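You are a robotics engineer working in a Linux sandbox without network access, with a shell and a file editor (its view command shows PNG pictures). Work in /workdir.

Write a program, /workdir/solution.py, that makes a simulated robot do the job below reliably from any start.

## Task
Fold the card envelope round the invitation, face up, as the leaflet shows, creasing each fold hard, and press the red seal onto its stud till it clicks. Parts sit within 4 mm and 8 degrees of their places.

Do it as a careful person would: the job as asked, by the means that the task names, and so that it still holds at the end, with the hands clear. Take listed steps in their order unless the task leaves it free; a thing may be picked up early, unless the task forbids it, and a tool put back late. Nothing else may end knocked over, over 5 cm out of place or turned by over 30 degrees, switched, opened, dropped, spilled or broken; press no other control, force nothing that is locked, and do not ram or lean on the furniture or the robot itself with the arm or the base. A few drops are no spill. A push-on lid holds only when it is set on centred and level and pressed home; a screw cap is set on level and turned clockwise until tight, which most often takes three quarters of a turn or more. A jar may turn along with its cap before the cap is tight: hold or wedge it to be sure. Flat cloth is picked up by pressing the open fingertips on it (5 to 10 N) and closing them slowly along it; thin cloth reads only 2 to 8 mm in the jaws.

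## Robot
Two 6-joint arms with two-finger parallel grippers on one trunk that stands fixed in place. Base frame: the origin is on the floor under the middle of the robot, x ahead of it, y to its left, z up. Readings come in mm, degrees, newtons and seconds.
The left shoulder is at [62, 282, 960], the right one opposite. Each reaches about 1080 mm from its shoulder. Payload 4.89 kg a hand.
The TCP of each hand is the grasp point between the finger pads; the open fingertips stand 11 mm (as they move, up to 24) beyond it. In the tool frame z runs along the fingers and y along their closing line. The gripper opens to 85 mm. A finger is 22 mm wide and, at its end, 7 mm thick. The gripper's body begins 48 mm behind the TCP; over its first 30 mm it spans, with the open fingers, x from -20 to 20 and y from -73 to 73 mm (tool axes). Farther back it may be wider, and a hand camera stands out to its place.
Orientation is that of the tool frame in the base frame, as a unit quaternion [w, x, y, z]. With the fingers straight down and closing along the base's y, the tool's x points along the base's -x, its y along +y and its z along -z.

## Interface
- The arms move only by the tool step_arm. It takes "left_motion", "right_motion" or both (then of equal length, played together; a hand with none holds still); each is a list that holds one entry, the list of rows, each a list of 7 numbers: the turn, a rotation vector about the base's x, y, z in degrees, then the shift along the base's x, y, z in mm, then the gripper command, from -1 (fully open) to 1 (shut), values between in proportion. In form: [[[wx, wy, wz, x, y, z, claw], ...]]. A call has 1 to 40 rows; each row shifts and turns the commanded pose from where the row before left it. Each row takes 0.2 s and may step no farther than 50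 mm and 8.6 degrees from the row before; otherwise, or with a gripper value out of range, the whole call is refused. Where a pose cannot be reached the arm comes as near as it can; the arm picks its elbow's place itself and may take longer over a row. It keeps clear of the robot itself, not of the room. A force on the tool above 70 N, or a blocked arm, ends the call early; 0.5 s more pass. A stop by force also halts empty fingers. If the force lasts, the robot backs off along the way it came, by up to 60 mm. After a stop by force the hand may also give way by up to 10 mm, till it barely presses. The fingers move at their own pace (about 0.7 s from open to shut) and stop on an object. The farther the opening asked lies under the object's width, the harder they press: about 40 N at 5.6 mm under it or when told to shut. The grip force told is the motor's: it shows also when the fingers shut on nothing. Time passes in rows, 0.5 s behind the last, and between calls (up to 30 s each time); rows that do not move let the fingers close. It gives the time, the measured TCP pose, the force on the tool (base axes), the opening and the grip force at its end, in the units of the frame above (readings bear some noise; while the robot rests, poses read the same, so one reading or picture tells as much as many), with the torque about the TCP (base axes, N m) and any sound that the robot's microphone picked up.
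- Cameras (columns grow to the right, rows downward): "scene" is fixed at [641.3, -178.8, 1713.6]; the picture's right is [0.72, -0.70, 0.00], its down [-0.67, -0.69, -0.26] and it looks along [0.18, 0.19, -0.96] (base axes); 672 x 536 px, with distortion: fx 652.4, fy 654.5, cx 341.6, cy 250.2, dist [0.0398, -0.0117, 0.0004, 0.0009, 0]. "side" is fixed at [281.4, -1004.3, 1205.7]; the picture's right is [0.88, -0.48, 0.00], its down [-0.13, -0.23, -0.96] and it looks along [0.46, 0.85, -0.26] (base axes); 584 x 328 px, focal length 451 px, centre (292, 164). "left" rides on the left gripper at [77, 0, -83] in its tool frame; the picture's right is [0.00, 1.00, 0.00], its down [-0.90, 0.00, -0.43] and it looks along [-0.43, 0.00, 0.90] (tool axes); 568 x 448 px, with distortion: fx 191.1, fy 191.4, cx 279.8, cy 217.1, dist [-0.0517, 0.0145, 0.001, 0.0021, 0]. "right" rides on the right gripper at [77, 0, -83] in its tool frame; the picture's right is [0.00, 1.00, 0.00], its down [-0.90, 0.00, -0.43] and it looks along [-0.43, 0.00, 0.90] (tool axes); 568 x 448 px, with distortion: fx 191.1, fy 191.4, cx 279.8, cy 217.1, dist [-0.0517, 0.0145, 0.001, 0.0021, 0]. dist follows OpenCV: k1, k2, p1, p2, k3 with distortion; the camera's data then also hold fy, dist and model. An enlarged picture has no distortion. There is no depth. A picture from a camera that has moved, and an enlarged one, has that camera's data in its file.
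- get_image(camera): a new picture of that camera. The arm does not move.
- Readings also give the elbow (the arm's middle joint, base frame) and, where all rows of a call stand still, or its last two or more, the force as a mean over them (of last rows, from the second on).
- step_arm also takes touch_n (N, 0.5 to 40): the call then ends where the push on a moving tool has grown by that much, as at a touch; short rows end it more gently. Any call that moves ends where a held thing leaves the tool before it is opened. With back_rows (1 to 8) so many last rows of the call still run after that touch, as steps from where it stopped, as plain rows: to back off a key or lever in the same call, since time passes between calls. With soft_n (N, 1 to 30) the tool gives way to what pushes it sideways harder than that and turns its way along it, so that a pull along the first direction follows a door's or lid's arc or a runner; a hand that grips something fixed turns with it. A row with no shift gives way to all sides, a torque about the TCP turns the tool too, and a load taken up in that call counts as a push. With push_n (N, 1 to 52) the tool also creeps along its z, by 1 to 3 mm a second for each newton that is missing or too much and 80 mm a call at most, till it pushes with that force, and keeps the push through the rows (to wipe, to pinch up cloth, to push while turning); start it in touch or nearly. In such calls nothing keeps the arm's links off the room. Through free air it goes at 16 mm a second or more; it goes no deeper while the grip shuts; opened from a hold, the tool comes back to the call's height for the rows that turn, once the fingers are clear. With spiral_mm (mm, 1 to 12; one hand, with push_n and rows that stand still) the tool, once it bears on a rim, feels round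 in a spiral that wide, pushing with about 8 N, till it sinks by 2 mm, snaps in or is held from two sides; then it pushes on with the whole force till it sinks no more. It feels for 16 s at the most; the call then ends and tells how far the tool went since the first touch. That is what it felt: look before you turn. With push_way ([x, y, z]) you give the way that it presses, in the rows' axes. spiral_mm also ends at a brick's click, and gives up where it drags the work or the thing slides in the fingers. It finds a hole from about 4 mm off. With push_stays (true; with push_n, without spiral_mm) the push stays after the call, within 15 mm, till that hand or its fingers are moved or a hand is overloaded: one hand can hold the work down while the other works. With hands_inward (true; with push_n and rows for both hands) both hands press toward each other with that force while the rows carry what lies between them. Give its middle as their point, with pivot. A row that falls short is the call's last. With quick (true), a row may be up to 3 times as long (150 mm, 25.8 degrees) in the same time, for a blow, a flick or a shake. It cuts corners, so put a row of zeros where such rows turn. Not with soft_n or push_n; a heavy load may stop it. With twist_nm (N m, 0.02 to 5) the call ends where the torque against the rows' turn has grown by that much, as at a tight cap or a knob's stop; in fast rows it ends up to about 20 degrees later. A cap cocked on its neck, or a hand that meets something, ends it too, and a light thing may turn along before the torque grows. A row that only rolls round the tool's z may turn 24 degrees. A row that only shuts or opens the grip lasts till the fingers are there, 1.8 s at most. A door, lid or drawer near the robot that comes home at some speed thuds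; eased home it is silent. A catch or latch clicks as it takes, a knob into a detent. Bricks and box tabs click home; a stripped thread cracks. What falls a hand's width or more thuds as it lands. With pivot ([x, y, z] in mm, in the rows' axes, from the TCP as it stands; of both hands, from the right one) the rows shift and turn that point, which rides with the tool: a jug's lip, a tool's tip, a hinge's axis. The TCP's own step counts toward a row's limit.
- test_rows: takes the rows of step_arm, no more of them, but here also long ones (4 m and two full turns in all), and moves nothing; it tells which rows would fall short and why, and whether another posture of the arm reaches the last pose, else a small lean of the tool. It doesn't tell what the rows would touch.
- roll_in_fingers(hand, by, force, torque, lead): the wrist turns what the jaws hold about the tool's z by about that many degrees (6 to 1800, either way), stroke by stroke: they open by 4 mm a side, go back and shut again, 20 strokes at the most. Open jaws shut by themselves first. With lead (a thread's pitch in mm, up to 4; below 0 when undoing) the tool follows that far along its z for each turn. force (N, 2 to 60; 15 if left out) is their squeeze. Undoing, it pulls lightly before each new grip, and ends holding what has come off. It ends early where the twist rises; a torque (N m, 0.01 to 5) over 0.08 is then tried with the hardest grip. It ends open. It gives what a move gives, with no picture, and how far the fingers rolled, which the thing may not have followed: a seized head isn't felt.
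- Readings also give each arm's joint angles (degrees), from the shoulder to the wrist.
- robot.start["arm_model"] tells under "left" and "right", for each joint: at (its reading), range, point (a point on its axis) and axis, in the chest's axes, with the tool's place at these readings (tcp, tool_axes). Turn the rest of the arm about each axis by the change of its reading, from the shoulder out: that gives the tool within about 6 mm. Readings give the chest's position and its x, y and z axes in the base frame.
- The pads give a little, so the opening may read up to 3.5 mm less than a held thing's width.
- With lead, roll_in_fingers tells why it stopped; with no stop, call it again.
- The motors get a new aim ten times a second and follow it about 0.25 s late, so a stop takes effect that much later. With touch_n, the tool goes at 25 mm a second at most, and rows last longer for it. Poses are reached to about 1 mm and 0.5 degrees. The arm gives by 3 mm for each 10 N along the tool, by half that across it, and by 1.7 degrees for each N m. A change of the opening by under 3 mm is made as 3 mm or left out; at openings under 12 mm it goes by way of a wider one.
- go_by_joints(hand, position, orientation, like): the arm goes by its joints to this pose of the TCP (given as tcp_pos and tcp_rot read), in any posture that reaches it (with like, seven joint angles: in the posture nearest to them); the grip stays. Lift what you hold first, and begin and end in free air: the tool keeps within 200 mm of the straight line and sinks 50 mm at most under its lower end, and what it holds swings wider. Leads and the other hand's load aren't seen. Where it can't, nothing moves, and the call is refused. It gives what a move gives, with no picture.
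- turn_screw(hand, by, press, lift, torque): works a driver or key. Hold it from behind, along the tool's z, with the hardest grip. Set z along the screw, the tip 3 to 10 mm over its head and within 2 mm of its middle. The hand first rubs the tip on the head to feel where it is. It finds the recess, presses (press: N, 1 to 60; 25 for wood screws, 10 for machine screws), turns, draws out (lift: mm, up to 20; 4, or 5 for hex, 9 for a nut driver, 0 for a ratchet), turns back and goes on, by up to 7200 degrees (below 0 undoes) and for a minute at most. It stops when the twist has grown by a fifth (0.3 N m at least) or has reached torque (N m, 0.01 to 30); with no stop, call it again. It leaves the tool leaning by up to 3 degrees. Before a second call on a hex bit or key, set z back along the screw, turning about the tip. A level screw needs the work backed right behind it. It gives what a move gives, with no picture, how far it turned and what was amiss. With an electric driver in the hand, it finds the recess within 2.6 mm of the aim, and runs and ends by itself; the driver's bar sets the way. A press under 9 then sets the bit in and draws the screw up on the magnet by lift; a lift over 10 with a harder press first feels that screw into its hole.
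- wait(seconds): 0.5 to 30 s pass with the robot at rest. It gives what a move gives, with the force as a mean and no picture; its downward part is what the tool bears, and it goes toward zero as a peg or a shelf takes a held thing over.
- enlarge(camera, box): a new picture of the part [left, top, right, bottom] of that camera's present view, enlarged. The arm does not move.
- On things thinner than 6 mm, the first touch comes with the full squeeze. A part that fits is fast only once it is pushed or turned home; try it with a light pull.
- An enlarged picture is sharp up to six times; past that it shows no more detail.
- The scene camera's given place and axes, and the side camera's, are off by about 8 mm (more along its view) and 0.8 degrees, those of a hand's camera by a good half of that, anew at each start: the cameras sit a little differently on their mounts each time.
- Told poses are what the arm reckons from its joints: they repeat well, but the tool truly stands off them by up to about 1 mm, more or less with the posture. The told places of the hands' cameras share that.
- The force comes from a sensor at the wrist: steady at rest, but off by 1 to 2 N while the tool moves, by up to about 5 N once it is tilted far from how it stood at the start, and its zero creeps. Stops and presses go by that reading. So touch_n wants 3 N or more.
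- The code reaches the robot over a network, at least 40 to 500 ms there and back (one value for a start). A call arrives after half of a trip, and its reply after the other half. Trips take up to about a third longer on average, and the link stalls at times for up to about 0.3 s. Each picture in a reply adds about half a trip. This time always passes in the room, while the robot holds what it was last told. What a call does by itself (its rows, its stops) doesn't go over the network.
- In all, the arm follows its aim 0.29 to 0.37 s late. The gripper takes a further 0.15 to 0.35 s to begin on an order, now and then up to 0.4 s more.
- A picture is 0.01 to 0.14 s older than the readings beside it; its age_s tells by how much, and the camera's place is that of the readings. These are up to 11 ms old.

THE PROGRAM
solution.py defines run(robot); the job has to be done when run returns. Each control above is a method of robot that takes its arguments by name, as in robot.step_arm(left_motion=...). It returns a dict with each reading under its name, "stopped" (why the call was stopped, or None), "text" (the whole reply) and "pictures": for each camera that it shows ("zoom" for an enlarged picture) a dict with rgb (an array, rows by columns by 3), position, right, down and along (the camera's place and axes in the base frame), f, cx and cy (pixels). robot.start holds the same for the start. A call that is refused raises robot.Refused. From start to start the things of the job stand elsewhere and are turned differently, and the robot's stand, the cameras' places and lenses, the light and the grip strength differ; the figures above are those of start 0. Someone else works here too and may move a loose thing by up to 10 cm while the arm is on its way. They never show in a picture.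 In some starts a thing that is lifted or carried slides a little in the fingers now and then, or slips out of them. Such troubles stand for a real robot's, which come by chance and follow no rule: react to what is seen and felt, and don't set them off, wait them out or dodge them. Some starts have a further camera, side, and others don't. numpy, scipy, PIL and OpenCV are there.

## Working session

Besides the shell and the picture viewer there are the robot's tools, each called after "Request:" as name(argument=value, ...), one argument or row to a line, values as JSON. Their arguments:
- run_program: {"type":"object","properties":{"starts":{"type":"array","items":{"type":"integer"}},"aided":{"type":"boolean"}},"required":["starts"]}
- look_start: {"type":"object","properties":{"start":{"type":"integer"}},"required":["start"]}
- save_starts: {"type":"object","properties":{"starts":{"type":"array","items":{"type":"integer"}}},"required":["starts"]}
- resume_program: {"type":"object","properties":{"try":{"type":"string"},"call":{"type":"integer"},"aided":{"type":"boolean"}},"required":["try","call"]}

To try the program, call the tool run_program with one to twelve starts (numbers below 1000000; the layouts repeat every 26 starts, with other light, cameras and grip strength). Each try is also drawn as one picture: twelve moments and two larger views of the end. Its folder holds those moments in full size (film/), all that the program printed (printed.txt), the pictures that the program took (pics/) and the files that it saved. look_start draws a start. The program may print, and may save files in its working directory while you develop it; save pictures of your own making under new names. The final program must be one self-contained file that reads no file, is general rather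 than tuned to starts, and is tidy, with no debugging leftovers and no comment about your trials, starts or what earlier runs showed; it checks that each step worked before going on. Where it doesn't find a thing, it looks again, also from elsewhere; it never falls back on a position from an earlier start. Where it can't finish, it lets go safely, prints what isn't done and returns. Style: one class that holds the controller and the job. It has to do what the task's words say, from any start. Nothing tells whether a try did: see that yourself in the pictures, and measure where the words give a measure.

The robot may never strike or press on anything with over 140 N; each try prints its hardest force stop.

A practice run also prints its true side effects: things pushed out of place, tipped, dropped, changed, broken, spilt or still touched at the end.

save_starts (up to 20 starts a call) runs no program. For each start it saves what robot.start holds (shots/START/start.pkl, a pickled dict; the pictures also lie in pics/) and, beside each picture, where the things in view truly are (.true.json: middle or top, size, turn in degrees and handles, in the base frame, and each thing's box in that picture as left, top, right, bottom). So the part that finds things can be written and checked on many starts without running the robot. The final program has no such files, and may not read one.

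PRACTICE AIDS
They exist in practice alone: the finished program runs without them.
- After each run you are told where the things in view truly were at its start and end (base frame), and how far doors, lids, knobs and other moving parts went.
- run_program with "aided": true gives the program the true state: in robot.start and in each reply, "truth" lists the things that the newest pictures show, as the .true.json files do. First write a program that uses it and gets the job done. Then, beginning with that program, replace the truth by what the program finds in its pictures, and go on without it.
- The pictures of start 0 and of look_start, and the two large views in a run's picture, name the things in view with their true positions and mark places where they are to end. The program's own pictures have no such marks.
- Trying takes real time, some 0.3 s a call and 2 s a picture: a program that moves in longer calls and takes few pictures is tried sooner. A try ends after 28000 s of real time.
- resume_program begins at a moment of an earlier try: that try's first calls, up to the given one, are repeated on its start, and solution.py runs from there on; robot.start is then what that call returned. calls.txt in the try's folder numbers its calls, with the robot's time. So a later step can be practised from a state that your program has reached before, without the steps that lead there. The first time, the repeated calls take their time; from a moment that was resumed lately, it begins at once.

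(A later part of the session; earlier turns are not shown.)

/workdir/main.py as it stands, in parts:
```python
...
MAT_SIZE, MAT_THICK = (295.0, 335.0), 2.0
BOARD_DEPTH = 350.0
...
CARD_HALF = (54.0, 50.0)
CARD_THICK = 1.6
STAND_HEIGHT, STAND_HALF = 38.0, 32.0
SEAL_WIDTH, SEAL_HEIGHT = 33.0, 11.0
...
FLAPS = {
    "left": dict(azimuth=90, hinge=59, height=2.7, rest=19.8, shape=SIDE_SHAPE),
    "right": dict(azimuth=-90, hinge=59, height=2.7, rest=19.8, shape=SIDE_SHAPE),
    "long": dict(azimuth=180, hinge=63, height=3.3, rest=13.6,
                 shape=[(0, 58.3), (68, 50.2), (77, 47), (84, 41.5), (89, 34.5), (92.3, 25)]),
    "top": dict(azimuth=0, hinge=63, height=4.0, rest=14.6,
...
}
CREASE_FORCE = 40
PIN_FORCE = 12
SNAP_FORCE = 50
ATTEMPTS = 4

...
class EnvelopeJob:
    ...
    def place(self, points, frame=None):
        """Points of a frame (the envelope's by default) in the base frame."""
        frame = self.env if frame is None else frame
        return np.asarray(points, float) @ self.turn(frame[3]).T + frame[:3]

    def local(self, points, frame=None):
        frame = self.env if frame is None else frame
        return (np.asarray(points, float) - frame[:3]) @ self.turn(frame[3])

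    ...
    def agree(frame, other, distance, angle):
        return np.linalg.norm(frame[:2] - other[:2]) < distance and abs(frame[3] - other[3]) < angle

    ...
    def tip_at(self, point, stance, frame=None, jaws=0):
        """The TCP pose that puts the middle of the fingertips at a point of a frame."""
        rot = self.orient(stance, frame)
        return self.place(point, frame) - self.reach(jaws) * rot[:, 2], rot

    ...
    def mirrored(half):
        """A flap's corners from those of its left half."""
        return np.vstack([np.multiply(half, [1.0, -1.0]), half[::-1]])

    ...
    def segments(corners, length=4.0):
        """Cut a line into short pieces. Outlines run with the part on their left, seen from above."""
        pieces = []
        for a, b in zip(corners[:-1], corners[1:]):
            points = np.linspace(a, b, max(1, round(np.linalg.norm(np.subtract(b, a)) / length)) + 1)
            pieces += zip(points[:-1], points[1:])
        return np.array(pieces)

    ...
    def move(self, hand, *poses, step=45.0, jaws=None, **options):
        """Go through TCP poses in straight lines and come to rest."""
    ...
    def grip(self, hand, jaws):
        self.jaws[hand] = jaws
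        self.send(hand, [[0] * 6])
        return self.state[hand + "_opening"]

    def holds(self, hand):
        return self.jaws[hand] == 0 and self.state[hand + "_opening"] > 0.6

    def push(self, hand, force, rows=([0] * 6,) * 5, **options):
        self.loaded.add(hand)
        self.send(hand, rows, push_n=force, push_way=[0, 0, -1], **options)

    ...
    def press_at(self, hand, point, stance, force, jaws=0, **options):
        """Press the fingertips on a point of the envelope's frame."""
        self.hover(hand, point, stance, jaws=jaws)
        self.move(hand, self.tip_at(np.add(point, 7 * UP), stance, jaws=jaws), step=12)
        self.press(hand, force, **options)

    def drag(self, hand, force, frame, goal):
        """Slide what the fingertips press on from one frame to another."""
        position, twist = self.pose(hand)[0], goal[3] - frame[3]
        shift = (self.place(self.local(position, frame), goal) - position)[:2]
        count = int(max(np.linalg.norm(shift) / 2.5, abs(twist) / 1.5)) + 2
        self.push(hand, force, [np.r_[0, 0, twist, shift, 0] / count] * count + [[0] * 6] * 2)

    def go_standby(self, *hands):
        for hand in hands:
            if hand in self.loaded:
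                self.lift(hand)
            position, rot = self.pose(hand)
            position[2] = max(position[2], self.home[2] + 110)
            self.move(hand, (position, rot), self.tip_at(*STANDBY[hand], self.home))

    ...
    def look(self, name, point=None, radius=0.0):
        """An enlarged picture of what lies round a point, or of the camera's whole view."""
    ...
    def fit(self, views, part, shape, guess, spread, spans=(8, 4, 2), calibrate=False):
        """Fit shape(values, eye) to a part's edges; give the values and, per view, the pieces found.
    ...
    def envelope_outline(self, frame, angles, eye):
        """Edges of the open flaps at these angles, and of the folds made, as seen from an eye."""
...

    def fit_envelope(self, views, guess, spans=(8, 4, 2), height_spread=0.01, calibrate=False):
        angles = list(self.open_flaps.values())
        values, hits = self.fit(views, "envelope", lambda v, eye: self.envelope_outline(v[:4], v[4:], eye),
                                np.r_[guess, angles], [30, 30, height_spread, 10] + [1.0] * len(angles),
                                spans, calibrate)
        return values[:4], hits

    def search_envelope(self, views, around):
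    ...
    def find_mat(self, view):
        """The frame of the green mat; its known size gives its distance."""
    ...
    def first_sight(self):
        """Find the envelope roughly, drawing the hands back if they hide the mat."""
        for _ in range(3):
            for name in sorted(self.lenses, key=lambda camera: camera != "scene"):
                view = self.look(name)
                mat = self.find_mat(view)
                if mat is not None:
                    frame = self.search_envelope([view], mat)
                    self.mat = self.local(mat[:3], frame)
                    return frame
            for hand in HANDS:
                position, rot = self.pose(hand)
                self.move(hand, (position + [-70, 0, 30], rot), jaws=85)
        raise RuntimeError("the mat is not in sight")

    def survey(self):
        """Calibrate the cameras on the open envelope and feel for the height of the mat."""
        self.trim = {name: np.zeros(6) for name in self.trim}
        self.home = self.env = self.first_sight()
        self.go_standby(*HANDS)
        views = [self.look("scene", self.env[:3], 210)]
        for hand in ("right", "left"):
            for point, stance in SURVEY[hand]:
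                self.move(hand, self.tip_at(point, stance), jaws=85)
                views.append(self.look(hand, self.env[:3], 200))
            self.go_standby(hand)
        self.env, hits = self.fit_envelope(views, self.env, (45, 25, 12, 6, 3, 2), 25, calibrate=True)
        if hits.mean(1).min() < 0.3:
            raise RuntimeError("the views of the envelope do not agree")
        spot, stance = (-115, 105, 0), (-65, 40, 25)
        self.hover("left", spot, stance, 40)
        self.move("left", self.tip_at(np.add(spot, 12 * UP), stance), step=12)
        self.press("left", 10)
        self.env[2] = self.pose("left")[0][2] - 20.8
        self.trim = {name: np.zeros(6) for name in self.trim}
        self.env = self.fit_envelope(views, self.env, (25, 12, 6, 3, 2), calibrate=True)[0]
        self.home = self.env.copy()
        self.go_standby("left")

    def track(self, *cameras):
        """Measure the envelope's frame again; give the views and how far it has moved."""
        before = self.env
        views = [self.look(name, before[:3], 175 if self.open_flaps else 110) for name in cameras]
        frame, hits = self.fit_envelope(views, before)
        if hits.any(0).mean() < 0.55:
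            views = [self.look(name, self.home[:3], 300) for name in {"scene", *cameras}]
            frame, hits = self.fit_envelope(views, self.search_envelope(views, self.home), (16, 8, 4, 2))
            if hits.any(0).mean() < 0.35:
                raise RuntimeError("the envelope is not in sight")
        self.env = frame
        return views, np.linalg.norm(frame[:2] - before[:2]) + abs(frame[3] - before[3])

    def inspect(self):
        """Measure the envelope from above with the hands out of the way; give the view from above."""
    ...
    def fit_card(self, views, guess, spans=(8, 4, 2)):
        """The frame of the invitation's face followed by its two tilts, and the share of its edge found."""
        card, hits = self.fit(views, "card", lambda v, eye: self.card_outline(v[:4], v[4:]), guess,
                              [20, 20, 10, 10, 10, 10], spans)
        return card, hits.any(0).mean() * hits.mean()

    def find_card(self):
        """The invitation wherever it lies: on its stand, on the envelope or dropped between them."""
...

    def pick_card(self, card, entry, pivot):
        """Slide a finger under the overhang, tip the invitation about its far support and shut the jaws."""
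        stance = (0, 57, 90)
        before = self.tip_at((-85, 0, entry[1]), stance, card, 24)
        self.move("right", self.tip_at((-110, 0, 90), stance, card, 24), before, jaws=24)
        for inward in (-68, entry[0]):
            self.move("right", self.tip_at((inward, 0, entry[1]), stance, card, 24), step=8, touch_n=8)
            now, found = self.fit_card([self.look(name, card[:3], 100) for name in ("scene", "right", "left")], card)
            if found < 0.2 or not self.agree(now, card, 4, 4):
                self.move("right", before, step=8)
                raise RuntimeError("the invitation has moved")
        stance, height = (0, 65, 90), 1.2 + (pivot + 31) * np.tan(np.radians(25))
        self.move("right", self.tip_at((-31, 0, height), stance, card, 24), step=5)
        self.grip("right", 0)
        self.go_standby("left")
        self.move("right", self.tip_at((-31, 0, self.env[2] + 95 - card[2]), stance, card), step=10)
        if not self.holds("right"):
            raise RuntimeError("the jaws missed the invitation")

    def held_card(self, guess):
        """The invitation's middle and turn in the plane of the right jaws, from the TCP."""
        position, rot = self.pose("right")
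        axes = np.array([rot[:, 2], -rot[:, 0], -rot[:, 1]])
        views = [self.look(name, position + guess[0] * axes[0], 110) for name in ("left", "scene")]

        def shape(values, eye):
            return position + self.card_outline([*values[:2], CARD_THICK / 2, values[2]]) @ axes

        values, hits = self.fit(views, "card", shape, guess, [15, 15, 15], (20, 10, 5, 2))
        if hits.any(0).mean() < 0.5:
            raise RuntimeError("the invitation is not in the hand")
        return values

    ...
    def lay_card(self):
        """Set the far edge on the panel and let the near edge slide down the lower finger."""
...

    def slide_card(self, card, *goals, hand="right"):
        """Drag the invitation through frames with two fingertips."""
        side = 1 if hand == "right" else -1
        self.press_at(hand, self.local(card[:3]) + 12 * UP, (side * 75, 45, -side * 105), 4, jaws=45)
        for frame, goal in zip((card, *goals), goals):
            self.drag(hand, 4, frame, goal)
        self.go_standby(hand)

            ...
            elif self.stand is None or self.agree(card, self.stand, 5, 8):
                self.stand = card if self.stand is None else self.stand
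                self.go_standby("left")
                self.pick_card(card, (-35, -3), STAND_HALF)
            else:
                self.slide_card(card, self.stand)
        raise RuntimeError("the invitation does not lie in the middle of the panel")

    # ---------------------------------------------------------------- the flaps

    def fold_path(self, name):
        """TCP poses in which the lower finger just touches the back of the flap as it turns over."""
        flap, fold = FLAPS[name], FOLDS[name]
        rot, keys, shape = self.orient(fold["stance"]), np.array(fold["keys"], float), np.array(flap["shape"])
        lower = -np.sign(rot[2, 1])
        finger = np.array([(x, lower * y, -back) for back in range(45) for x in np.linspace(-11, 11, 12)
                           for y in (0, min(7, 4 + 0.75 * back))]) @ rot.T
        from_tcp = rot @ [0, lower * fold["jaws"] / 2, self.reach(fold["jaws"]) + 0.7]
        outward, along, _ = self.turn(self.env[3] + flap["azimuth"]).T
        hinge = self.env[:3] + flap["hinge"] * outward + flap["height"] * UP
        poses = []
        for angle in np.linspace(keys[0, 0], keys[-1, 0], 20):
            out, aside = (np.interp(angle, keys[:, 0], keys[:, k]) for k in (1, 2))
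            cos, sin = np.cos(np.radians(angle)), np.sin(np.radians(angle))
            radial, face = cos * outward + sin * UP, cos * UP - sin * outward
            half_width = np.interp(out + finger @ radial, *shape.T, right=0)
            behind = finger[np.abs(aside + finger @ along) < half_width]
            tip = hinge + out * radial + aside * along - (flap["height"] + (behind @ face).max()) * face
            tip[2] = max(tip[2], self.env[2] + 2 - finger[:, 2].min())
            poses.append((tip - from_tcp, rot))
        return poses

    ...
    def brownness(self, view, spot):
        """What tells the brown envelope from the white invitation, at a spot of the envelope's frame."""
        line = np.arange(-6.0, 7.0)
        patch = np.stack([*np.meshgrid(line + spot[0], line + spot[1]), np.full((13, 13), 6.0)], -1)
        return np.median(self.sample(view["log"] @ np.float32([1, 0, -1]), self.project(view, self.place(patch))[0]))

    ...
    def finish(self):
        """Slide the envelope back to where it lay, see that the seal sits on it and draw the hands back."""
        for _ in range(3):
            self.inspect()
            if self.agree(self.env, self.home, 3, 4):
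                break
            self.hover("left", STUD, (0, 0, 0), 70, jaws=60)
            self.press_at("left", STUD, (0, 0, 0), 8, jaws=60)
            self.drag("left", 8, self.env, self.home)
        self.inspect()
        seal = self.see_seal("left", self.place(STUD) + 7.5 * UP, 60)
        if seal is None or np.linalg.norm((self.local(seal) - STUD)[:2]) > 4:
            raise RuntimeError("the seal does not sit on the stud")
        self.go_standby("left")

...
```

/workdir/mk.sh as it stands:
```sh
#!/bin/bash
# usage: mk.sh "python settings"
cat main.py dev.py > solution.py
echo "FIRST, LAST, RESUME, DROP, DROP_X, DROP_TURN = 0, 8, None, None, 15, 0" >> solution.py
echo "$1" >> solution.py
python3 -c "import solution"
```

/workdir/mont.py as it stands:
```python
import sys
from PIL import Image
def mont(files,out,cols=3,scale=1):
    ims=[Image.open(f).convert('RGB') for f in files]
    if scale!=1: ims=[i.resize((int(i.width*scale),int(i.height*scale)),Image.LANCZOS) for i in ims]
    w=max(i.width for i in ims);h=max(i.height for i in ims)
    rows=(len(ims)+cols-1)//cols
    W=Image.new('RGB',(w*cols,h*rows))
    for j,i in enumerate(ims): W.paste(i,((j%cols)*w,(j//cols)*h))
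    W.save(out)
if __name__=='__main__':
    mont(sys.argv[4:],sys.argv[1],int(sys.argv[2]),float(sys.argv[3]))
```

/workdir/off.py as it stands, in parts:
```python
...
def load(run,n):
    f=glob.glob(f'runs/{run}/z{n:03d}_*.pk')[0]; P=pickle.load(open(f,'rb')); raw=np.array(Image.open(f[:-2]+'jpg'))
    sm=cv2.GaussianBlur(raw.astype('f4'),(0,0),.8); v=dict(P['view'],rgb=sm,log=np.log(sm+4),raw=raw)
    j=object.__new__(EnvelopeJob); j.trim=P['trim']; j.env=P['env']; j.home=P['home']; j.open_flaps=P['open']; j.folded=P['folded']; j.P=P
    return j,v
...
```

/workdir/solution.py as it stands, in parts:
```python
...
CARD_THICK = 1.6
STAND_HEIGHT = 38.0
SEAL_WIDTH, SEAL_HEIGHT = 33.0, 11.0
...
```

```bash
cd /workdir && cp main.py main_v2x.py && python3 - <<'E'
import re
s=open('main.py').read()
def rep(a,b):
    global s
    assert s.count(a)==1,(s.count(a),a)
    s=s.replace(a,b)
def between(a,b,new):
    global s
    i=s.index(a); j=s.index(b,i)
    s=s[:i]+new+s[j:]
rep('''                    frame = self.search_envelope([view], mat)
                    self.mat = self.local(mat[:3], frame)
                    return frame''','''                    return view, self.search_envelope([view], mat)''')
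rep('"""Find the envelope roughly, drawing the hands back if they hide the mat."""','"""A view of the mat and the envelope\'s rough frame; the hands draw back if they hide the mat."""')
rep("        self.home = self.env = self.first_sight()\n","        sight, self.env = self.first_sight()\n        self.home = self.env\n")
rep("        self.home = self.env.copy()\n","        self.home, self.mat = self.env.copy(), self.find_mat(sight)\n")
between("    def pick_card(self, card","    def held_card",'''    def pick_card(self, card, scoop):
        """Slide a finger under the overhang, tip the invitation to the slope of the jaws and shut them."""
        stance, (depth, height) = (0, scoop["lean"], 90), scoop["under"]
        before = self.tip_at((-85, 0, height), stance, card, 24)
        self.go_standby("left")
        self.move("right", self.tip_at((-110, 0, 90), stance, card, 24), before, jaws=24)
        for inward in (-68, depth):
            self.move("right", self.tip_at((inward, 0, height), stance, card, 24), step=8, touch_n=8)
            now, found = self.fit_card([self.look(name, card[:3], 100) for name in ("scene", "right", "left")], card)
            if found < 0.2 or not self.agree(now, card, 4, 4):
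                self.move("right", before, step=8)
                raise RuntimeError("the invitation has moved")
        stance, (depth, height) = (0, 65, 90), scoop["raised"]
        self.move("right", self.tip_at((depth, 0, height), stance, card, 24), step=5)
        self.grip("right", 0)
        self.move("right", self.tip_at((depth, 0, self.env[2] + 95 - card[2]), stance, card), step=10)
        if not self.holds("right"):
            raise RuntimeError("the jaws missed the invitation")

''')
between("    def slide_card(self","    # ---------------------------------------------------------------- the flaps",'''    def slide_card(self, card, *goals):
        """Drag the invitation through frames with two fingertips."""
        self.go_standby("left")
        self.press_at("right", self.local(card[:3]) + (10, 0, 15), (0, 20, 0), DRAG_FORCE, jaws=45)
        for frame, goal in zip((card, *goals), goals):
            self.drag("right", frame, goal)

    def recover_card(self, card):
        """Slide a dropped invitation over the board's near edge and pick it up there."""
        x, y = CARD_HALF[0] - BOARD_DEPTH / 2 - 28, self.local(card[:3], self.mat)[1]
        edge = np.r_[self.place((x, -MAT_SIZE[0] / 2 - 80, 0), self.mat), self.mat[3]]
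        if self.agree(card, edge, 12, 12):
            self.pick_card(np.r_[card[:2], self.env[2] + CARD_THICK - MAT_THICK, card[3], 0, 0], SCOOPS["board"])
        else:
            self.slide_card(card, np.r_[self.place((x + 40, y, 0), self.mat), card[3]], edge)

    def insert_card(self):
        for _ in range(6):
            if self.holds("right"):
                self.lay_card()
            card = self.find_card()
            x, y, z = self.local(card[:3])
            if self.agree(card, self.env, 2.2, 4):
                view = self.inspect()[0]
                self.least_brown = (self.brownness(view, (42, 0)) + self.brownness(view, (85, 0))) / 2
                return
            if abs(x) < 75 and abs(y) < 105:
                self.slide_card(card, np.r_[self.place((0, y, 0)), self.env[3]], self.env)
            elif z < STAND_HEIGHT - 3 or np.linalg.norm(card[4:]) > 6:
                self.recover_card(card)
            elif self.stand is None or self.agree(card, self.stand, 5, 8):
                self.stand = card if self.stand is None else self.stand
                self.pick_card(card, SCOOPS["stand"])
            else:
                self.slide_card(card, self.stand)
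        raise RuntimeError("the invitation does not lie in the middle of the panel")

''')
rep("def drag(self, hand, force, frame, goal):","def drag(self, hand, frame, goal):")
rep("self.push(hand, force, [np.r_[0, 0, twist, shift, 0]","self.push(hand, DRAG_FORCE, [np.r_[0, 0, twist, shift, 0]")
rep('self.drag("left", 8, self.env','self.drag("left", self.env')
rep('(0, 0, 0), 8, jaws=60)','(0, 0, 0), DRAG_FORCE, jaws=60)')
rep("PIN_FORCE = 12\n","PIN_FORCE = 12\nDRAG_FORCE = 8\n")
rep("STAND_HEIGHT, STAND_HALF = 38.0, 32.0","STAND_HEIGHT = 38.0")
rep("CREASE_FORCE = 40\n",'''
# How the invitation is scooped up where it overhangs: the fingers' lean on the way in, and the middle
# of the fingertips as (x, z) in its frame, with one finger under its edge and once that edge is raised.
SCOOPS = {"stand": dict(lean=57, under=(-35, -3), raised=(-31, 30.6)),
          "board": dict(lean=45, under=(-39.5, 2.4), raised=(-36, 41))}

CREASE_FORCE = 40
''')
open('main.py','w').write(s)
E
cat off.py; grep -n "def find_card" -A22 main.py
```

```text
import pickle,glob,numpy as np,cv2
from PIL import Image
from main import *
np.set_printoptions(precision=1,suppress=True,linewidth=200)
def load(run,n):
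    f=glob.glob(f'runs/{run}/z{n:03d}_*.pk')[0]; P=pickle.load(open(f,'rb')); raw=np.array(Image.open(f[:-2]+'jpg'))
    sm=cv2.GaussianBlur(raw.astype('f4'),(0,0),.8); v=dict(P['view'],rgb=sm,log=np.log(sm+4),raw=raw)
    j=object.__new__(EnvelopeJob); j.trim=P['trim']; j.env=P['env']; j.home=P['home']; j.open_flaps=P['open']; j.folded=P['folded']; j.P=P
    return j,v
def show(ims,cols,scale=1):
    ims=[cv2.resize(np.ascontiguousarray(i if i.ndim==3 else np.dstack([i]*3)).astype('u1'),None,fx=scale,fy=scale,interpolation=cv2.INTER_AREA) for i in ims]
    h=max(i.shape[0] for i in ims); w=max(i.shape[1] for i in ims); out=np.zeros((h*((len(ims)-1)//cols+1),w*cols,3),'u1')
    for k,i in enumerate(ims): out[k//cols*h:k//cols*h+i.shape[0],k%cols*w:k%cols*w+i.shape[1]]=i
    Image.fromarray(out).save('view/a.png')
541:    def find_card(self):
542-        """The invitation wherever it lies: on its stand, on the envelope or dropped between them."""
543-        self.inspect()
544-        rim, middle = self.card_outline(np.zeros(4))[:, 0], self.place((-30, -130, 0), self.home)
545-        views = [self.look(name, middle, 290) for name in ("scene", "left", "right")]
546-        guesses = [self.search(views, "card", rim, np.r_[middle + height * UP, self.home[3]], 220, range(-45, 46, 5))
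547-                   for height in (2, STAND_HEIGHT / 2, STAND_HEIGHT)]
548-        card, _ = max((self.fit_card(views, np.r_[guess, 0, 0], (24, 12, 6, 3)) for guess in guesses),
549-                      key=lambda result: result[1])
550-        if self.local(card[:3])[1] < -60:
551-            self.move("right", self.tip_at((-65, 50, 100), (0, 30, 90), np.r_[card[:3], self.home[3]]), jaws=24)
552-        card, found = self.fit_card([self.look(name, card[:3], 100) for name in ("scene", "left", "right")], card)
553-        if found < 0.25:
554-            raise RuntimeError("the invitation is not in sight")
555-        return card
556-
557-    def pick_card(self, card, scoop):
558-        """Slide a finger under the overhang, tip the invitation to the slope of the jaws and shut them."""
559-        stance, (depth, height) = (0, scoop["lean"], 90), scoop["under"]
560-        before = self.tip_at((-85, 0, height), stance, card, 24)
561-        self.go_standby("left")
562-        self.move("right", self.tip_at((-110, 0, 90), stance, card, 24), before, jaws=24)
563-        for inward in (-68, depth):
```

```bash
cd /workdir && cat > v32.py <<'E'
from off import *
import re,sys
for d in sorted(glob.glob('runs/028_*'))+sorted(glob.glob('runs/026_*'))[:8]:
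    run=d[5:]; L=open(d+'/log.txt').read()
    pairs=re.findall(r'fit envelope (\d+)l,(\d+)s ',L)
    done=0
    for a,b in pairs[::-1] if '028' in d else pairs:
        j,v=load(run,int(a)); _,w=load(run,int(b))
        if len(j.open_flaps)<4 or j.P['poses']['left'][0][1]-j.env[1]>120: continue
        j.rims={n:j.segments(j.mirrored(f['shape'])) for n,f in FLAPS.items()}
        T=j.P['T']; true=np.array([T[f'card envelope {n} flap']['now'] for n in j.open_flaps]); te=T['card envelope']; te=np.r_[te['centre'],te['yaw']+90]-[0,0,1,0]
        out=[]
        for sp,spans in ((1,(8,4,2)),(8,(10,5,2))):
            val,h=j.fit([v,w],'envelope',lambda x,e:j.envelope_outline(x[:4],x[4:],e),np.r_[j.env,list(j.open_flaps.values())],[30,30,.01,10]+[sp]*4,spans)
            out.append(f'{(val[:4]-te)[[0,1,3]]} {val[4:]-true} {h.any(0).mean():.2f}')
        print(run,a,true,' | '.join(out)); done+=1
        if done>=(2 if '028' in d else 1): break
E
python3 v32.py
```

```text
028_start1 110 [19.9 19.9 13.6 14.6] [ 0.2  0.1 -0.2] [-0.4 -0.3 -0.3 -0.2] 0.90 | [ 0.3  0.1 -0.2] [-1.1 -0.4 -0.4 -0.4] 0.90
028_start1 096 [19.9 19.9 13.6 14.6] [ 0.2  0.1 -0.2] [-0.4 -0.2 -0.2 -0.2] 0.91 | [ 0.2  0.1 -0.2] [-1.  -0.3 -0.3 -0.4] 0.91
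028_start16 258 [ 5.8  6.3 13.2  6.8] [-0.5 -0.4 -0.1] [13.   7.6  1.1  6.7] 0.73 | [ 0.2 -0.1 -0.1] [ 0.7  0.1 -0.3 -0.2] 0.85
028_start16 250 [ 5.8  6.3 13.2  6.7] [-0.4 -0.4 -0.2] [13.   8.1  1.2  6.7] 0.73 | [ 0.4 -0.2 -0.1] [ 0.5  0.1 -0.3 -0.1] 0.85
028_start24 258 [ 5.6  5.9 13.3  3.1] [-1.8  0.1 -0.2] [12.7  8.3  1.3 10.3] 0.74 | [-1.   0.4 -0.1] [ 1.3  0.3 -0.2  0.1] 0.86
028_start24 250 [ 5.7  5.9 13.3  3.1] [-1.6  0.8 -0.2] [12.6  8.3  1.3 10.3] 0.75 | [-0.7  1.1 -0.2] [ 1.   0.3 -0.2  0.1] 0.86
028_start3 258 [19.8  6.7 13.4 14.5] [-0.7  0.6  0.5] [-0.1  9.7  0.7  0.6] 0.88 | [-0.1  0.7  0.6] [-0.9  0.2 -0.5  0.1] 0.91
028_start3 250 [19.8  6.7 13.4 14.5] [-0.7  0.6  0.5] [-0.1  9.7  0.7  0.5] 0.88 | [-0.1  0.7  0.6] [-0.8  0.1 -0.6  0.1] 0.91
028_start5 072 [19.9 19.9 13.6 14.6] [0.9 0.5 0.1] [-0.2 -0.3 -0.4 -0. ] 0.90 | [0.9 0.5 0.1] [-0.6 -0.5 -0.6 -0.2] 0.90
028_start5 064 [19.9 19.9 13.6 14.6] [0.9 0.5 0.1] [-0.2 -0.3 -0.4 -0.1] 0.90 | [0.9 0.5 0.1] [-0.6 -0.4 -0.6 -0.2] 0.90
028_start8 258 [19.9 19.9 13.5 14.5] [-0.5  1.   0.2] [-0.4 -0.7 -0.5 -0.1] 0.89 | [-0.4  1.   0.2] [-1.2 -1.4 -0.8 -0.3] 0.89
028_start8 250 [19.9 19.9 13.5 14.5] [-0.8  0.5  0.3] [-0.4 -0.7 -0.4  0. ] 0.89 | [-0.7  0.5  0.3] [-1.3 -1.3 -0.7 -0.2] 0.89
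026_start1052 035 [19.9 19.9 13.6 14.6] [ 0.8 -0.3 -0.2] [-0.5 -0.3 -0.5  0.1] 0.92 | [ 0.9 -0.3 -0.2] [-1.4 -0.4 -0.7  0. ] 0.92
026_start1053 035 [19.9 19.9 13.6 14.6] [-0.   0.1  0.1] [-0.6  0.2 -0.2 -0.1] 0.67 | [0.  0.1 0.1] [-0.8  0.1 -1.2 -0.1] 0.67
026_start1054 035 [19.9 19.9 13.6 14.6] [-1.   0.   0.3] [-0.2 -0.  -0.2 -0.4] 0.85 | [-1.   0.   0.3] [-0.5 -0.1 -0.3 -0.6] 0.85
026_start1055 035 [19.9 19.9 13.6 14.6] [ 0.3 -0.1 -0.5] [-0.5 -0.2 -0.6 -0. ] 0.92 | [ 0.4 -0.1 -0.5] [-1.4 -0.4 -0.9 -0.2] 0.92
026_start1056 035 [19.9 19.9 13.6 14.6] [-0.9 -0.7 -0. ] [-0.6 -0.1 -0.4 -0.1] 0.88 | [-0.9 -0.7 -0. ] [-2.  -0.2 -0.5 -0.2] 0.88
026_start1057 035 [19.9 19.9 13.6 14.6] [ 0.2 -0.2  0.2] [-0.3 -0.2 -0.4 -0.2] 1.00 | [ 0.2 -0.1  0.2] [-0.9 -0.4 -1.2 -0.4] 1.00
026_start1058 035 [19.9 19.9 13.6 14.6] [-0.3  0.3 -0.5] [-0.4 -0.2 -0.3 -0.3] 1.00 | [-0.3  0.3 -0.5] [-1.2 -0.4 -0.6 -0.5] 1.00
026_start1059 031 [19.9 19.9 13.6 14.6] [-0.1 -0.4  0.4] [-0.5 -0.2 -0.4  0. ] 0.85 | [-0.1 -0.4  0.4] [-1.3 -0.3 -0.7 -0.1] 0.85
```

```bash
cd /workdir && python3 - <<'E'
s=open('main.py').read()
def rep(a,b,n=1):
    global s
    assert s.count(a)==n,(s.count(a),a)
    s=s.replace(a,b)
rep("spans=(8, 4, 2), height_spread=0.01, calibrate=False):\n        angles","spans=(8, 4, 2), height_spread=0.01, flap_spread=1.0, calibrate=False):\n        \"\"\"The envelope's frame, the angles of its open flaps and the pieces of its edge found.\"\"\"\n        angles")
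rep("+ [1.0] * len(angles),","+ [flap_spread] * len(angles),")
rep("        return values[:4], hits\n","        return values[:4], dict(zip(self.open_flaps, values[4:])), hits\n")
rep("self.env, hits = self.fit_envelope","self.env, _, hits = self.fit_envelope")
rep("frame, hits = self.fit_envelope","frame, _, hits = self.fit_envelope",2)
rep('''dropped between them."""
        self.inspect()
''','''dropped between them."""
        self.env, self.open_flaps, _ = self.fit_envelope(self.inspect(), self.env, (10, 5, 2), flap_spread=8)
''')
rep("self.env[2] + 2 - finger","self.env[2] + 1 - finger")
open('main.py','w').write(s)
E
./mk.sh "DROP=[-235,-200,-165,-135,-95,-45]"
```

```text
(no output)
```

Request:
run_program(
  starts=[1,8,3,16,24],
  aided=true,
)

```text
start 1: the program ran to its end; ended at 593 s after 302 calls; force stops 0; side effects: none; picture: runs/030_start1/film.png
truly, at the start (base frame, mm): card envelope middle [814.0, 42.0, 751.0], turned -90.0 degrees; thick invitation middle [815.0, -203.0, 789.0], turned -90.0 degrees; red seal middle [769.0, 350.0, 753.0], turned -51.0 degrees; card envelope left flap middle [814.0, 124.0, 759.0], turned to 19.9 degrees (shut 180.0, open 0.0); card envelope long flap middle [708.0, 42.0, 761.0], turned to 13.6 degrees (shut 180.0, open 0.0)
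truly, at the end (base frame, mm): card envelope middle [813.0, 42.0, 751.0], turned -90.0 degrees; thick invitation middle [646.0, -185.0, 749.0], turned -91.0 degrees; red seal middle [769.0, 350.0, 753.0], turned -51.0 degrees; card envelope left flap middle [813.0, 124.0, 759.0], turned to 19.9 degrees (shut 180.0, open 0.0); card envelope long flap middle [707.0, 42.0, 761.0], turned to 13.5 degrees (shut 180.0, open 0.0); envelope board middle [795.0, 42.0, 764.0], turned -90.0 degrees; card envelope right flap middle [812.0, -41.0, 759.0], turned to 19.9 degrees (shut 180.0, open 0.0); card envelope top flap middle [913.0, 41.0, 761.0], turned to 14.6 degrees (shut 180.0, open 0.0); yellow t-shirt middle [979.0, -474.0, 772.0], its own corners (two of the hem, then the upper outer ends) [[974.0, -394.0, 741.0], [983.0, -466.0, 741.0], [881.0, -523.0, 741.0], [1056.0, -419.0, 741.0]], the middle of its top edge [957.0, -557.0, 745.0], 20% lying open; envelope leaflet middle [1120.0, -9.0, 873.0], turned -94.0 degrees
truly, parts that move: card envelope left flap turns from 180 (shut) to 0 (open) degrees: 19.9 at the start, 19.9 to 19.9 on the way, 19.9 at the end; card envelope long flap turns from 180 (shut) to 0 (open) degrees: 13.6 at the start, 13.5 to 13.6 on the way, 13.5 at the end; card envelope top flap turns from 180 (shut) to 0 (open) degrees: 14.6 at the start, 14.6 to 14.6 on the way, 14.6 at the end; card envelope right flap turns from 180 (shut) to 0 (open) degrees: 19.9 at the start, 19.9 to 19.9 on the way, 19.9 at the end
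lay the invitation in: the invitation is not in the hand
lay the invitation in: the invitation does not lie in the middle of the panel
lay the invitation in: the jaws missed the invitation
lay the invitation in: the jaws missed the invitation
Not done: lay the invitation in, fold the left flap, fold the right flap, fold the long flap, fold the top flap, press the seal on, check the sealed envelope

start 8: the program ran to its end; ended at 240 s after 157 calls; force stops 0; side effects: none; picture: runs/030_start8/film.png
truly, at the start (base frame, mm): card envelope middle [817.0, 74.0, 751.0], turned -90.0 degrees; thick invitation middle [821.0, -171.0, 789.0], turned -90.0 degrees; red seal middle [775.0, 328.0, 753.0], turned -19.0 degrees; card envelope left flap middle [816.0, 156.0, 759.0], turned to 19.9 degrees (shut 180.0, open 0.0); card envelope long flap middle [712.0, 73.0, 761.0], turned to 13.6 degrees (shut 180.0, open 0.0)
truly, at the end (base frame, mm): card envelope middle [817.0, 74.0, 751.0], turned -90.0 degrees; thick invitation middle [651.0, -152.0, 749.0], turned -90.0 degrees; red seal middle [775.0, 328.0, 753.0], turned -19.0 degrees; card envelope left flap middle [816.0, 156.0, 759.0], turned to 19.9 degrees (shut 180.0, open 0.0); card envelope long flap middle [712.0, 73.0, 761.0], turned to 13.6 degrees (shut 180.0, open 0.0); envelope board middle [799.0, 73.0, 764.0], turned -90.0 degrees; card envelope right flap middle [818.0, -9.0, 759.0], turned to 19.9 degrees (shut 180.0, open 0.0); card envelope top flap middle [918.0, 74.0, 761.0], turned to 14.6 degrees (shut 180.0, open 0.0); yellow t-shirt middle [979.0, -473.0, 772.0], its own corners (two of the hem, then the upper outer ends) [[975.0, -394.0, 741.0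], [983.0, -466.0, 741.0], [881.0, -522.0, 741.0], [1056.0, -418.0, 741.0]], the middle of its top edge [957.0, -557.0, 745.0], 20% lying open; envelope leaflet middle [1115.0, 81.0, 873.0], turned -84.0 degrees
truly, parts that move: card envelope left flap turns from 180 (shut) to 0 (open) degrees: 19.9 at the start, 19.9 to 19.9 on the way, 19.9 at the end; card envelope long flap turns from 180 (shut) to 0 (open) degrees: 13.6 at the start, 13.6 to 13.6 on the way, 13.6 at the end; card envelope top flap turns from 180 (shut) to 0 (open) degrees: 14.6 at the start, 14.6 to 14.6 on the way, 14.6 at the end; card envelope right flap turns from 180 (shut) to 0 (open) degrees: 19.9 at the start, 19.9 to 19.9 on the way, 19.9 at the end
lay the invitation in: the invitation is not in the hand
lay the invitation in: the jaws missed the invitation
lay the invitation in: the jaws missed the invitation
lay the invitation in: the jaws missed the invitation
Not done: lay the invitation in, fold the left flap, fold the right flap, fold the long flap, fold the top flap, press the seal on, check the sealed envelope

start 3: the program ran to its end; ended at 207 s after 104 calls; force stops 0; side effects: none; picture: runs/030_start3/film.png
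truly, at the start (base frame, mm): card envelope middle [855.0, 80.0, 751.0], turned -91.0 degrees; thick invitation middle [851.0, -165.0, 789.0], turned -91.0 degrees; red seal middle [858.0, 385.0, 753.0], turned 107.0 degrees; card envelope long flap middle [750.0, 82.0, 761.0], turned to 13.6 degrees (shut 180.0, open 0.0); card envelope right flap middle [853.0, -3.0, 759.0], turned to 19.9 degrees (shut 180.0, open 0.0); card envelope left flap middle [857.0, 162.0, 759.0], turned to 19.9 degrees (shut 180.0, open 0.0); envelope board middle [837.0, 80.0, 764.0], turned -91.0 degrees
truly, at the end (base frame, mm): card envelope middle [642.0, -9.0, 744.0], turned -83.0 degrees; thick invitation middle [676.0, -141.0, 755.0], turned -91.0 degrees; red seal middle [858.0, 385.0, 753.0], turned 107.0 degrees; card envelope right flap middle [652.0, -92.0, 747.0], turned to -0.8 degrees (shut 180.0, open 0.0); card envelope top flap middle [735.0, 3.0, 782.0], turned to 14.4 degrees (shut 180.0, open 0.0); envelope board middle [837.0, 80.0, 764.0], turned -91.0 degrees; card envelope left flap middle [630.0, 73.0, 749.0], turned to 19.7 degrees (shut 180.0, open 0.0); card envelope long flap middle [539.0, -22.0, 724.0], turned to 13.0 degrees (shut 180.0, open 0.0); yellow t-shirt middle [1029.0, -424.0, 772.0], its own corners (two of the hem, then the upper outer ends) [[1024.0, -344.0, 741.0], [1033.0, -416.0, 741.0], [931.0, -473.0, 741.0], [1106.0, -369.0, 741.0]], the middle of its top edge [1007.0, -507.0, 745.0], 20% lying open
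truly, parts that move: card envelope long flap turns from 180 (shut) to 0 (open) degrees: 13.6 at the start, 13 to 13.7 on the way, 13 at the end; card envelope right flap turns from 180 (shut) to 0 (open) degrees: 19.9 at the start, -2.8 to 19.9 on the way, -0.8 at the end; card envelope left flap turns from 180 (shut) to 0 (open) degrees: 19.9 at the start, 19.7 to 19.9 on the way, 19.7 at the end; card envelope top flap turns from 180 (shut) to 0 (open) degrees: 14.6 at the start, 14.4 to 14.6 on the way, 14.4 at the end
lay the invitation in: the invitation is not in the hand
lay the invitation in: the envelope is not in sight
lay the invitation in: the envelope is not in sight
lay the invitation in: the envelope is not in sight
Not done: lay the invitation in, fold the left flap, fold the right flap, fold the long flap, fold the top flap, press the seal on, check the sealed envelope

start 16: the program ran to its end; ended at 203 s after 131 calls; force stops 0; side effects: none; picture: runs/030_start16/film.png
truly, at the start (base frame, mm): card envelope middle [858.0, 66.0, 751.0], turned -92.0 degrees; thick invitation middle [851.0, -179.0, 789.0], turned -92.0 degrees; red seal middle [863.0, 348.0, 753.0], turned -104.0 degrees; card envelope long flap middle [752.0, 70.0, 761.0], turned to 13.6 degrees (shut 180.0, open 0.0); card envelope right flap middle [855.0, -17.0, 759.0], turned to 19.9 degrees (shut 180.0, open 0.0); envelope board middle [840.0, 66.0, 764.0], turned -92.0 degrees
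truly, at the end (base frame, mm): card envelope middle [803.0, 253.0, 751.0], turned -79.0 degrees; thick invitation middle [836.0, 161.0, 753.0], turned -86.0 degrees; red seal middle [863.0, 348.0, 753.0], turned -104.0 degrees; card envelope left flap middle [787.0, 334.0, 759.0], turned to 19.8 degrees (shut 180.0, open 0.0); card envelope top flap middle [902.0, 272.0, 754.0], turned to 3.9 degrees (shut 180.0, open 0.0); card envelope right flap middle [819.0, 171.0, 751.0], turned to -0.0 degrees (shut 180.0, open 0.0); card envelope long flap middle [699.0, 233.0, 761.0], turned to 13.4 degrees (shut 180.0, open 0.0); envelope board middle [840.0, 67.0, 764.0], turned -92.0 degrees; yellow t-shirt middle [1029.0, -474.0, 772.0], its own corners (two of the hem, then the upper outer ends) [[1024.0, -394.0, 741.0], [1033.0, -466.0, 741.0], [931.0, -523.0, 741.0], [1106.0, -419.0, 741.0]], the middle of its top edge [1007.0, -557.0, 745.0], 20% lying open; envelope leaflet middle [1149.0, -40.0, 873.0], turned -89.0 degrees
truly, parts that move: card envelope long flap turns from 180 (shut) to 0 (open) degrees: 13.6 at the start, 13.4 to 13.6 on the way, 13.4 at the end; card envelope right flap turns from 180 (shut) to 0 (open) degrees: 19.9 at the start, -0.1 to 19.9 on the way, -0 at the end; card envelope left flap turns from 180 (shut) to 0 (open) degrees: 19.9 at the start, 19.8 to 19.9 on the way, 19.8 at the end; card envelope top flap turns from 180 (shut) to 0 (open) degrees: 14.6 at the start, 0 to 14.6 on the way, 3.9 at the end
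lay the invitation in: the invitation is not in the hand
lay the invitation in: the envelope is not in sight
lay the invitation in: the envelope is not in sight
lay the invitation in: the envelope is not in sight
Not done: lay the invitation in, fold the left flap, fold the right flap, fold the long flap, fold the top flap, press the seal on, check the sealed envelope

start 24: the program ran to its end; ended at 216 s after 129 calls; force stops 0; side effects: none; picture: runs/030_start24/film.png
truly, at the start (base frame, mm): card envelope middle [815.0, 80.0, 751.0], turned -86.0 degrees; thick invitation middle [834.0, -165.0, 789.0], turned -86.0 degrees; red seal middle [759.0, 351.0, 753.0], turned 37.0 degrees; card envelope left flap middle [809.0, 162.0, 759.0], turned to 19.9 degrees (shut 180.0, open 0.0); card envelope long flap middle [709.0, 72.0, 761.0], turned to 13.6 degrees (shut 180.0, open 0.0); envelope board middle [797.0, 78.0, 764.0], turned -86.0 degrees
truly, at the end (base frame, mm): card envelope middle [792.0, 228.0, 751.0], turned -113.0 degrees; thick invitation middle [792.0, 173.0, 753.0], turned -102.0 degrees; red seal middle [759.0, 352.0, 753.0], turned 37.0 degrees; card envelope right flap middle [759.0, 152.0, 752.0], turned to 1.3 degrees (shut 180.0, open 0.0); card envelope top flap middle [885.0, 188.0, 753.0], turned to 3.4 degrees (shut 180.0, open 0.0); envelope board middle [797.0, 79.0, 764.0], turned -86.0 degrees; card envelope left flap middle [825.0, 304.0, 760.0], turned to 19.9 degrees (shut 180.0, open 0.0); card envelope long flap middle [696.0, 270.0, 761.0], turned to 13.6 degrees (shut 180.0, open 0.0); envelope leaflet middle [1141.0, 50.0, 873.0], turned -84.0 degrees
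truly, parts that move: card envelope left flap turns from 180 (shut) to 0 (open) degrees: 19.9 at the start, 19.9 to 19.9 on the way, 19.9 at the end; card envelope long flap turns from 180 (shut) to 0 (open) degrees: 13.6 at the start, 13.6 to 13.6 on the way, 13.6 at the end; card envelope top flap turns from 180 (shut) to 0 (open) degrees: 14.6 at the start, 0 to 14.6 on the way, 3.4 at the end; card envelope right flap turns from 180 (shut) to 0 (open) degrees: 19.9 at the start, 0 to 19.9 on the way, 1.3 at the end
lay the invitation in: the invitation is not in the hand
lay the invitation in: the right hand cannot reach its place
draw back: the right hand cannot reach its place
lay the invitation in: the right hand cannot reach its place
draw back: the right hand cannot reach its place
lay the invitation in: the right hand cannot reach its place
draw back: the right hand cannot reach its place
Not done: lay the invitation in, fold the left flap, fold the right flap, fold the long flap, fold the top flap, press the seal on, check the sealed envelope
```

```bash
cd /workdir && for s in 8 1; do echo "== $s"; grep -E "DROPPED|lies|card offset|right push|grip|!!!!|>>|FORCE|touch" runs/030_start$s/log.txt | sed -n 6,36p | cut -c1-170; done; ls runs/030_start8 | grep jpg | sed -n 35,60p | tr '\n' ' '
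```

```text
== 8
[53] lies [   0.4 -169.2    0.1] -1.6102923033086387 tilt 2 le20 lo14 ri20 to15
[56] !!!! the invitation is not in the hand
[69] card offset [  -0.2 -168.7    1.3   -1.7    2.     0. ] true [   0.2 -169.3    0.1] -1.0 tilt 2 le20 lo14 ri20 to15
[73] right push 8 tcp [   2.7 -169.1   32.6] F [0.2 0.2 1.2]
[74] right push 8 tcp [   3.  -169.5   25.2] F [ 0.3 -0.3  4.2]
[75] right push 8 tcp [   3.1 -169.2   24.8] F [-0.4 -0.6  8.3]
[77] right push 8 tcp [-126.5 -167.4   25.1] F [2.4 0.9 6.8]
[78] right push 8 tcp [-166.2 -226.8   22.4] F [1.2 3.  7.1]
[90] card offset [-168.3 -224.5   -0.2   -0.1   -0.3   -0.2] true [-168.1 -224.4   -1.9] 0.0 tilt 0 le20 lo14 ri20 to15
   >> [97] stopped in row 3 (right hand): the force on the tool changed by as much as was asked; the commanded pose now lies on the row's line, as far along as the tool g
[97] right touch  tcp [-243.5 -224.8   18.6] F [ 0.7 -0.7  1.8]
[102] right grip 0 0.0 28.3
[103] !!!! the jaws missed the invitation
[116] card offset [-168.3 -224.6   -0.3   -0.1   -0.3   -0.1] true [-168.  -224.4   -1.9] 0.0 tilt 0 le20 lo14 ri20 to15
   >> [123] stopped in row 3 (right hand): the force on the tool changed by as much as was asked; the commanded pose now lies on the row's line, as far along as the tool 
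[123] right touch  tcp [-244.8 -224.9   17.9] F [-0.8 -0.1  2.5]
[128] right grip 0 0.0 28.7
[129] !!!! the jaws missed the invitation
[142] card offset [-168.3 -224.6   -0.3   -0.1   -0.3   -0.1] true [-168.1 -224.4   -1.9] 0.0 tilt 0 le20 lo14 ri20 to15
   >> [149] stopped in row 3 (right hand): the force on the tool changed by as much as was asked; the commanded pose now lies on the row's line, as far along as the tool 
[149] right touch  tcp [-244.4 -224.8   18.1] F [ 0.3 -0.6  2.1]
[154] right grip 0 0.0 28.0
[155] !!!! the jaws missed the invitation
== 1
[53] lies [  28.1 -194.4   23.5] 0.21987332014433864 tilt 30 le20 lo14 ri20 to15
[56] !!!! the invitation is not in the hand
[69] card offset [  27.4 -193.9   23.3    0.1  -29.8   -0.1] true [  28.1 -194.4   23.5] 0.0 tilt 30 le20 lo14 ri20 to15
[73] right push 8 tcp [  30.9 -193.4   62.6] F [-0.9 -0.6  6.8]
[75] right push 8 tcp [-120.8 -193.3   21.5] F [5.1 0.2 8.2]
[76] right push 8 tcp [-160.7 -225.7   21.4] F [3.5 1.5 7.1]
[88] card offset [  25.9 -193.9   23.3    0.1  -29.8   -0.1] true [  26.3 -194.3   23.5] 0.0 tilt 30 le20 lo14 ri20 to15
[92] right push 8 tcp [  29.4 -193.    62.2] F [-0.3 -0.4  7.4]
[94] right push 8 tcp [-120.  -194.2   21.7] F [ 3.3 -2.1  8.7]
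[95] right push 8 tcp [-160.  -226.4   21.2] F [3.7 2.4 7.7]
[107] card offset [  25.1 -194.    23.5   -0.   -29.8   -0.1] true [  25.5 -194.3   23.5] 0.0 tilt 30 le20 lo14 ri20 to15
[111] right push 8 tcp [  28.7 -193.3   62.1] F [-0.1  0.3  6.5]
[113] right push 8 tcp [-121.  -193.8   21.6] F [4.6 0.1 8.7]
[114] right push 8 tcp [-160.9 -225.9   21.6] F [5.1 2.  9. ]
[126] card offset [  24.  -193.9   23.5    0.   -29.9   -0.1] true [  24.7 -194.3   23.5] 0.0 tilt 30 le20 lo14 ri20 to15
[130] right push 8 tcp [  27.3 -193.4   62.5] F [-0.6  0.3  6.2]
[132] right push 8 tcp [-126.4 -195.    21.6] F [ 4.7 -0.1  7.8]
[133] right push 8 tcp [-165.5 -226.8   21.7] F [4.6 1.4 8.4]
[145] card offset [  22.6 -194.    23.5   -0.   -29.8   -0.1] true [  22.9 -194.2   23.5] 0.0 tilt 30 le20 lo14 ri20 to15
[149] right push 8 tcp [  26.1 -193.9   62.5] F [-0.6 -0.6  6.5]
[151] right push 8 tcp [-120.6 -194.5   21.5] F [4.5 0.  7.3]
[152] right push 8 tcp [-160.7 -226.6   21.4] F [4.2 1.3 7.4]
[164] card offset [ -34.3 -201.4   27.8  -38.     1.8  -29.8] true [ -34.  -201.4   26.5] -38.0 tilt 30 le20 lo14 ri20 to15
[168] right push 8 tcp [ -31.1 -201.8   58.4] F [-1.6 -0.7  9.9]
[170] right push 8 tcp [-123.3 -201.9   21.7] F [ 4.1 -1.7  8.2]
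[171] right push 8 tcp [-164.2 -222.8   21.5] F [4.7 1.9 7. ]
[171] !!!! the invitation does not lie in the middle of the panel
[185] card offset [ -60.5 -204.1   21.7  -36.9    1.9  -23. ] true [ -59.8 -204.6   21.5] -37.0 tilt 23 le20 lo14 ri20 to15
[189] right push 8 tcp [ -57.2 -203.6   48.9] F [-1.  -0.5  5.1]
[190] right push 8 tcp [ -57.2 -203.7   48.7] F [-1.2 -0.5  7.7]
[191] right push 8 tcp [-124.1 -203.9   24.9] F [0.4 0.  5.7]
z035_c83_scene.jpg z036_c84_scene.jpg z037_c85_left.jpg z038_c86_right.jpg z039_c88_scene.jpg z040_c89_left.jpg z041_c90_right.jpg z042_c94_scene.jpg z043_c95_right.jpg z044_c96_left.jpg z045_c98_scene.jpg z046_c99_right.jpg z047_c100_left.jpg z048_c108_left.jpg z049_c109_scene.jpg z050_c110_scene.jpg z051_c111_left.jpg z052_c112_right.jpg z053_c114_scene.jpg z054_c115_left.jpg z055_c116_right.jpg z056_c120_scene.jpg z057_c121_right.jpg z058_c122_left.jpg z059_c124_scene.jpg z060_c125_right.jpg 
```

```bash
cd /workdir && P=runs/030_start8; python3 mont.py view/a.png 3 0.7 $P/z042* $P/z043*jpg $P/z044*jpg $P/z045*jpg $P/z046*jpg $P/z047*jpg 2>/dev/null || python3 mont.py view/a.png 3 0.7 $P/z04[2-7]*jpg
```

```text
(no output)
```

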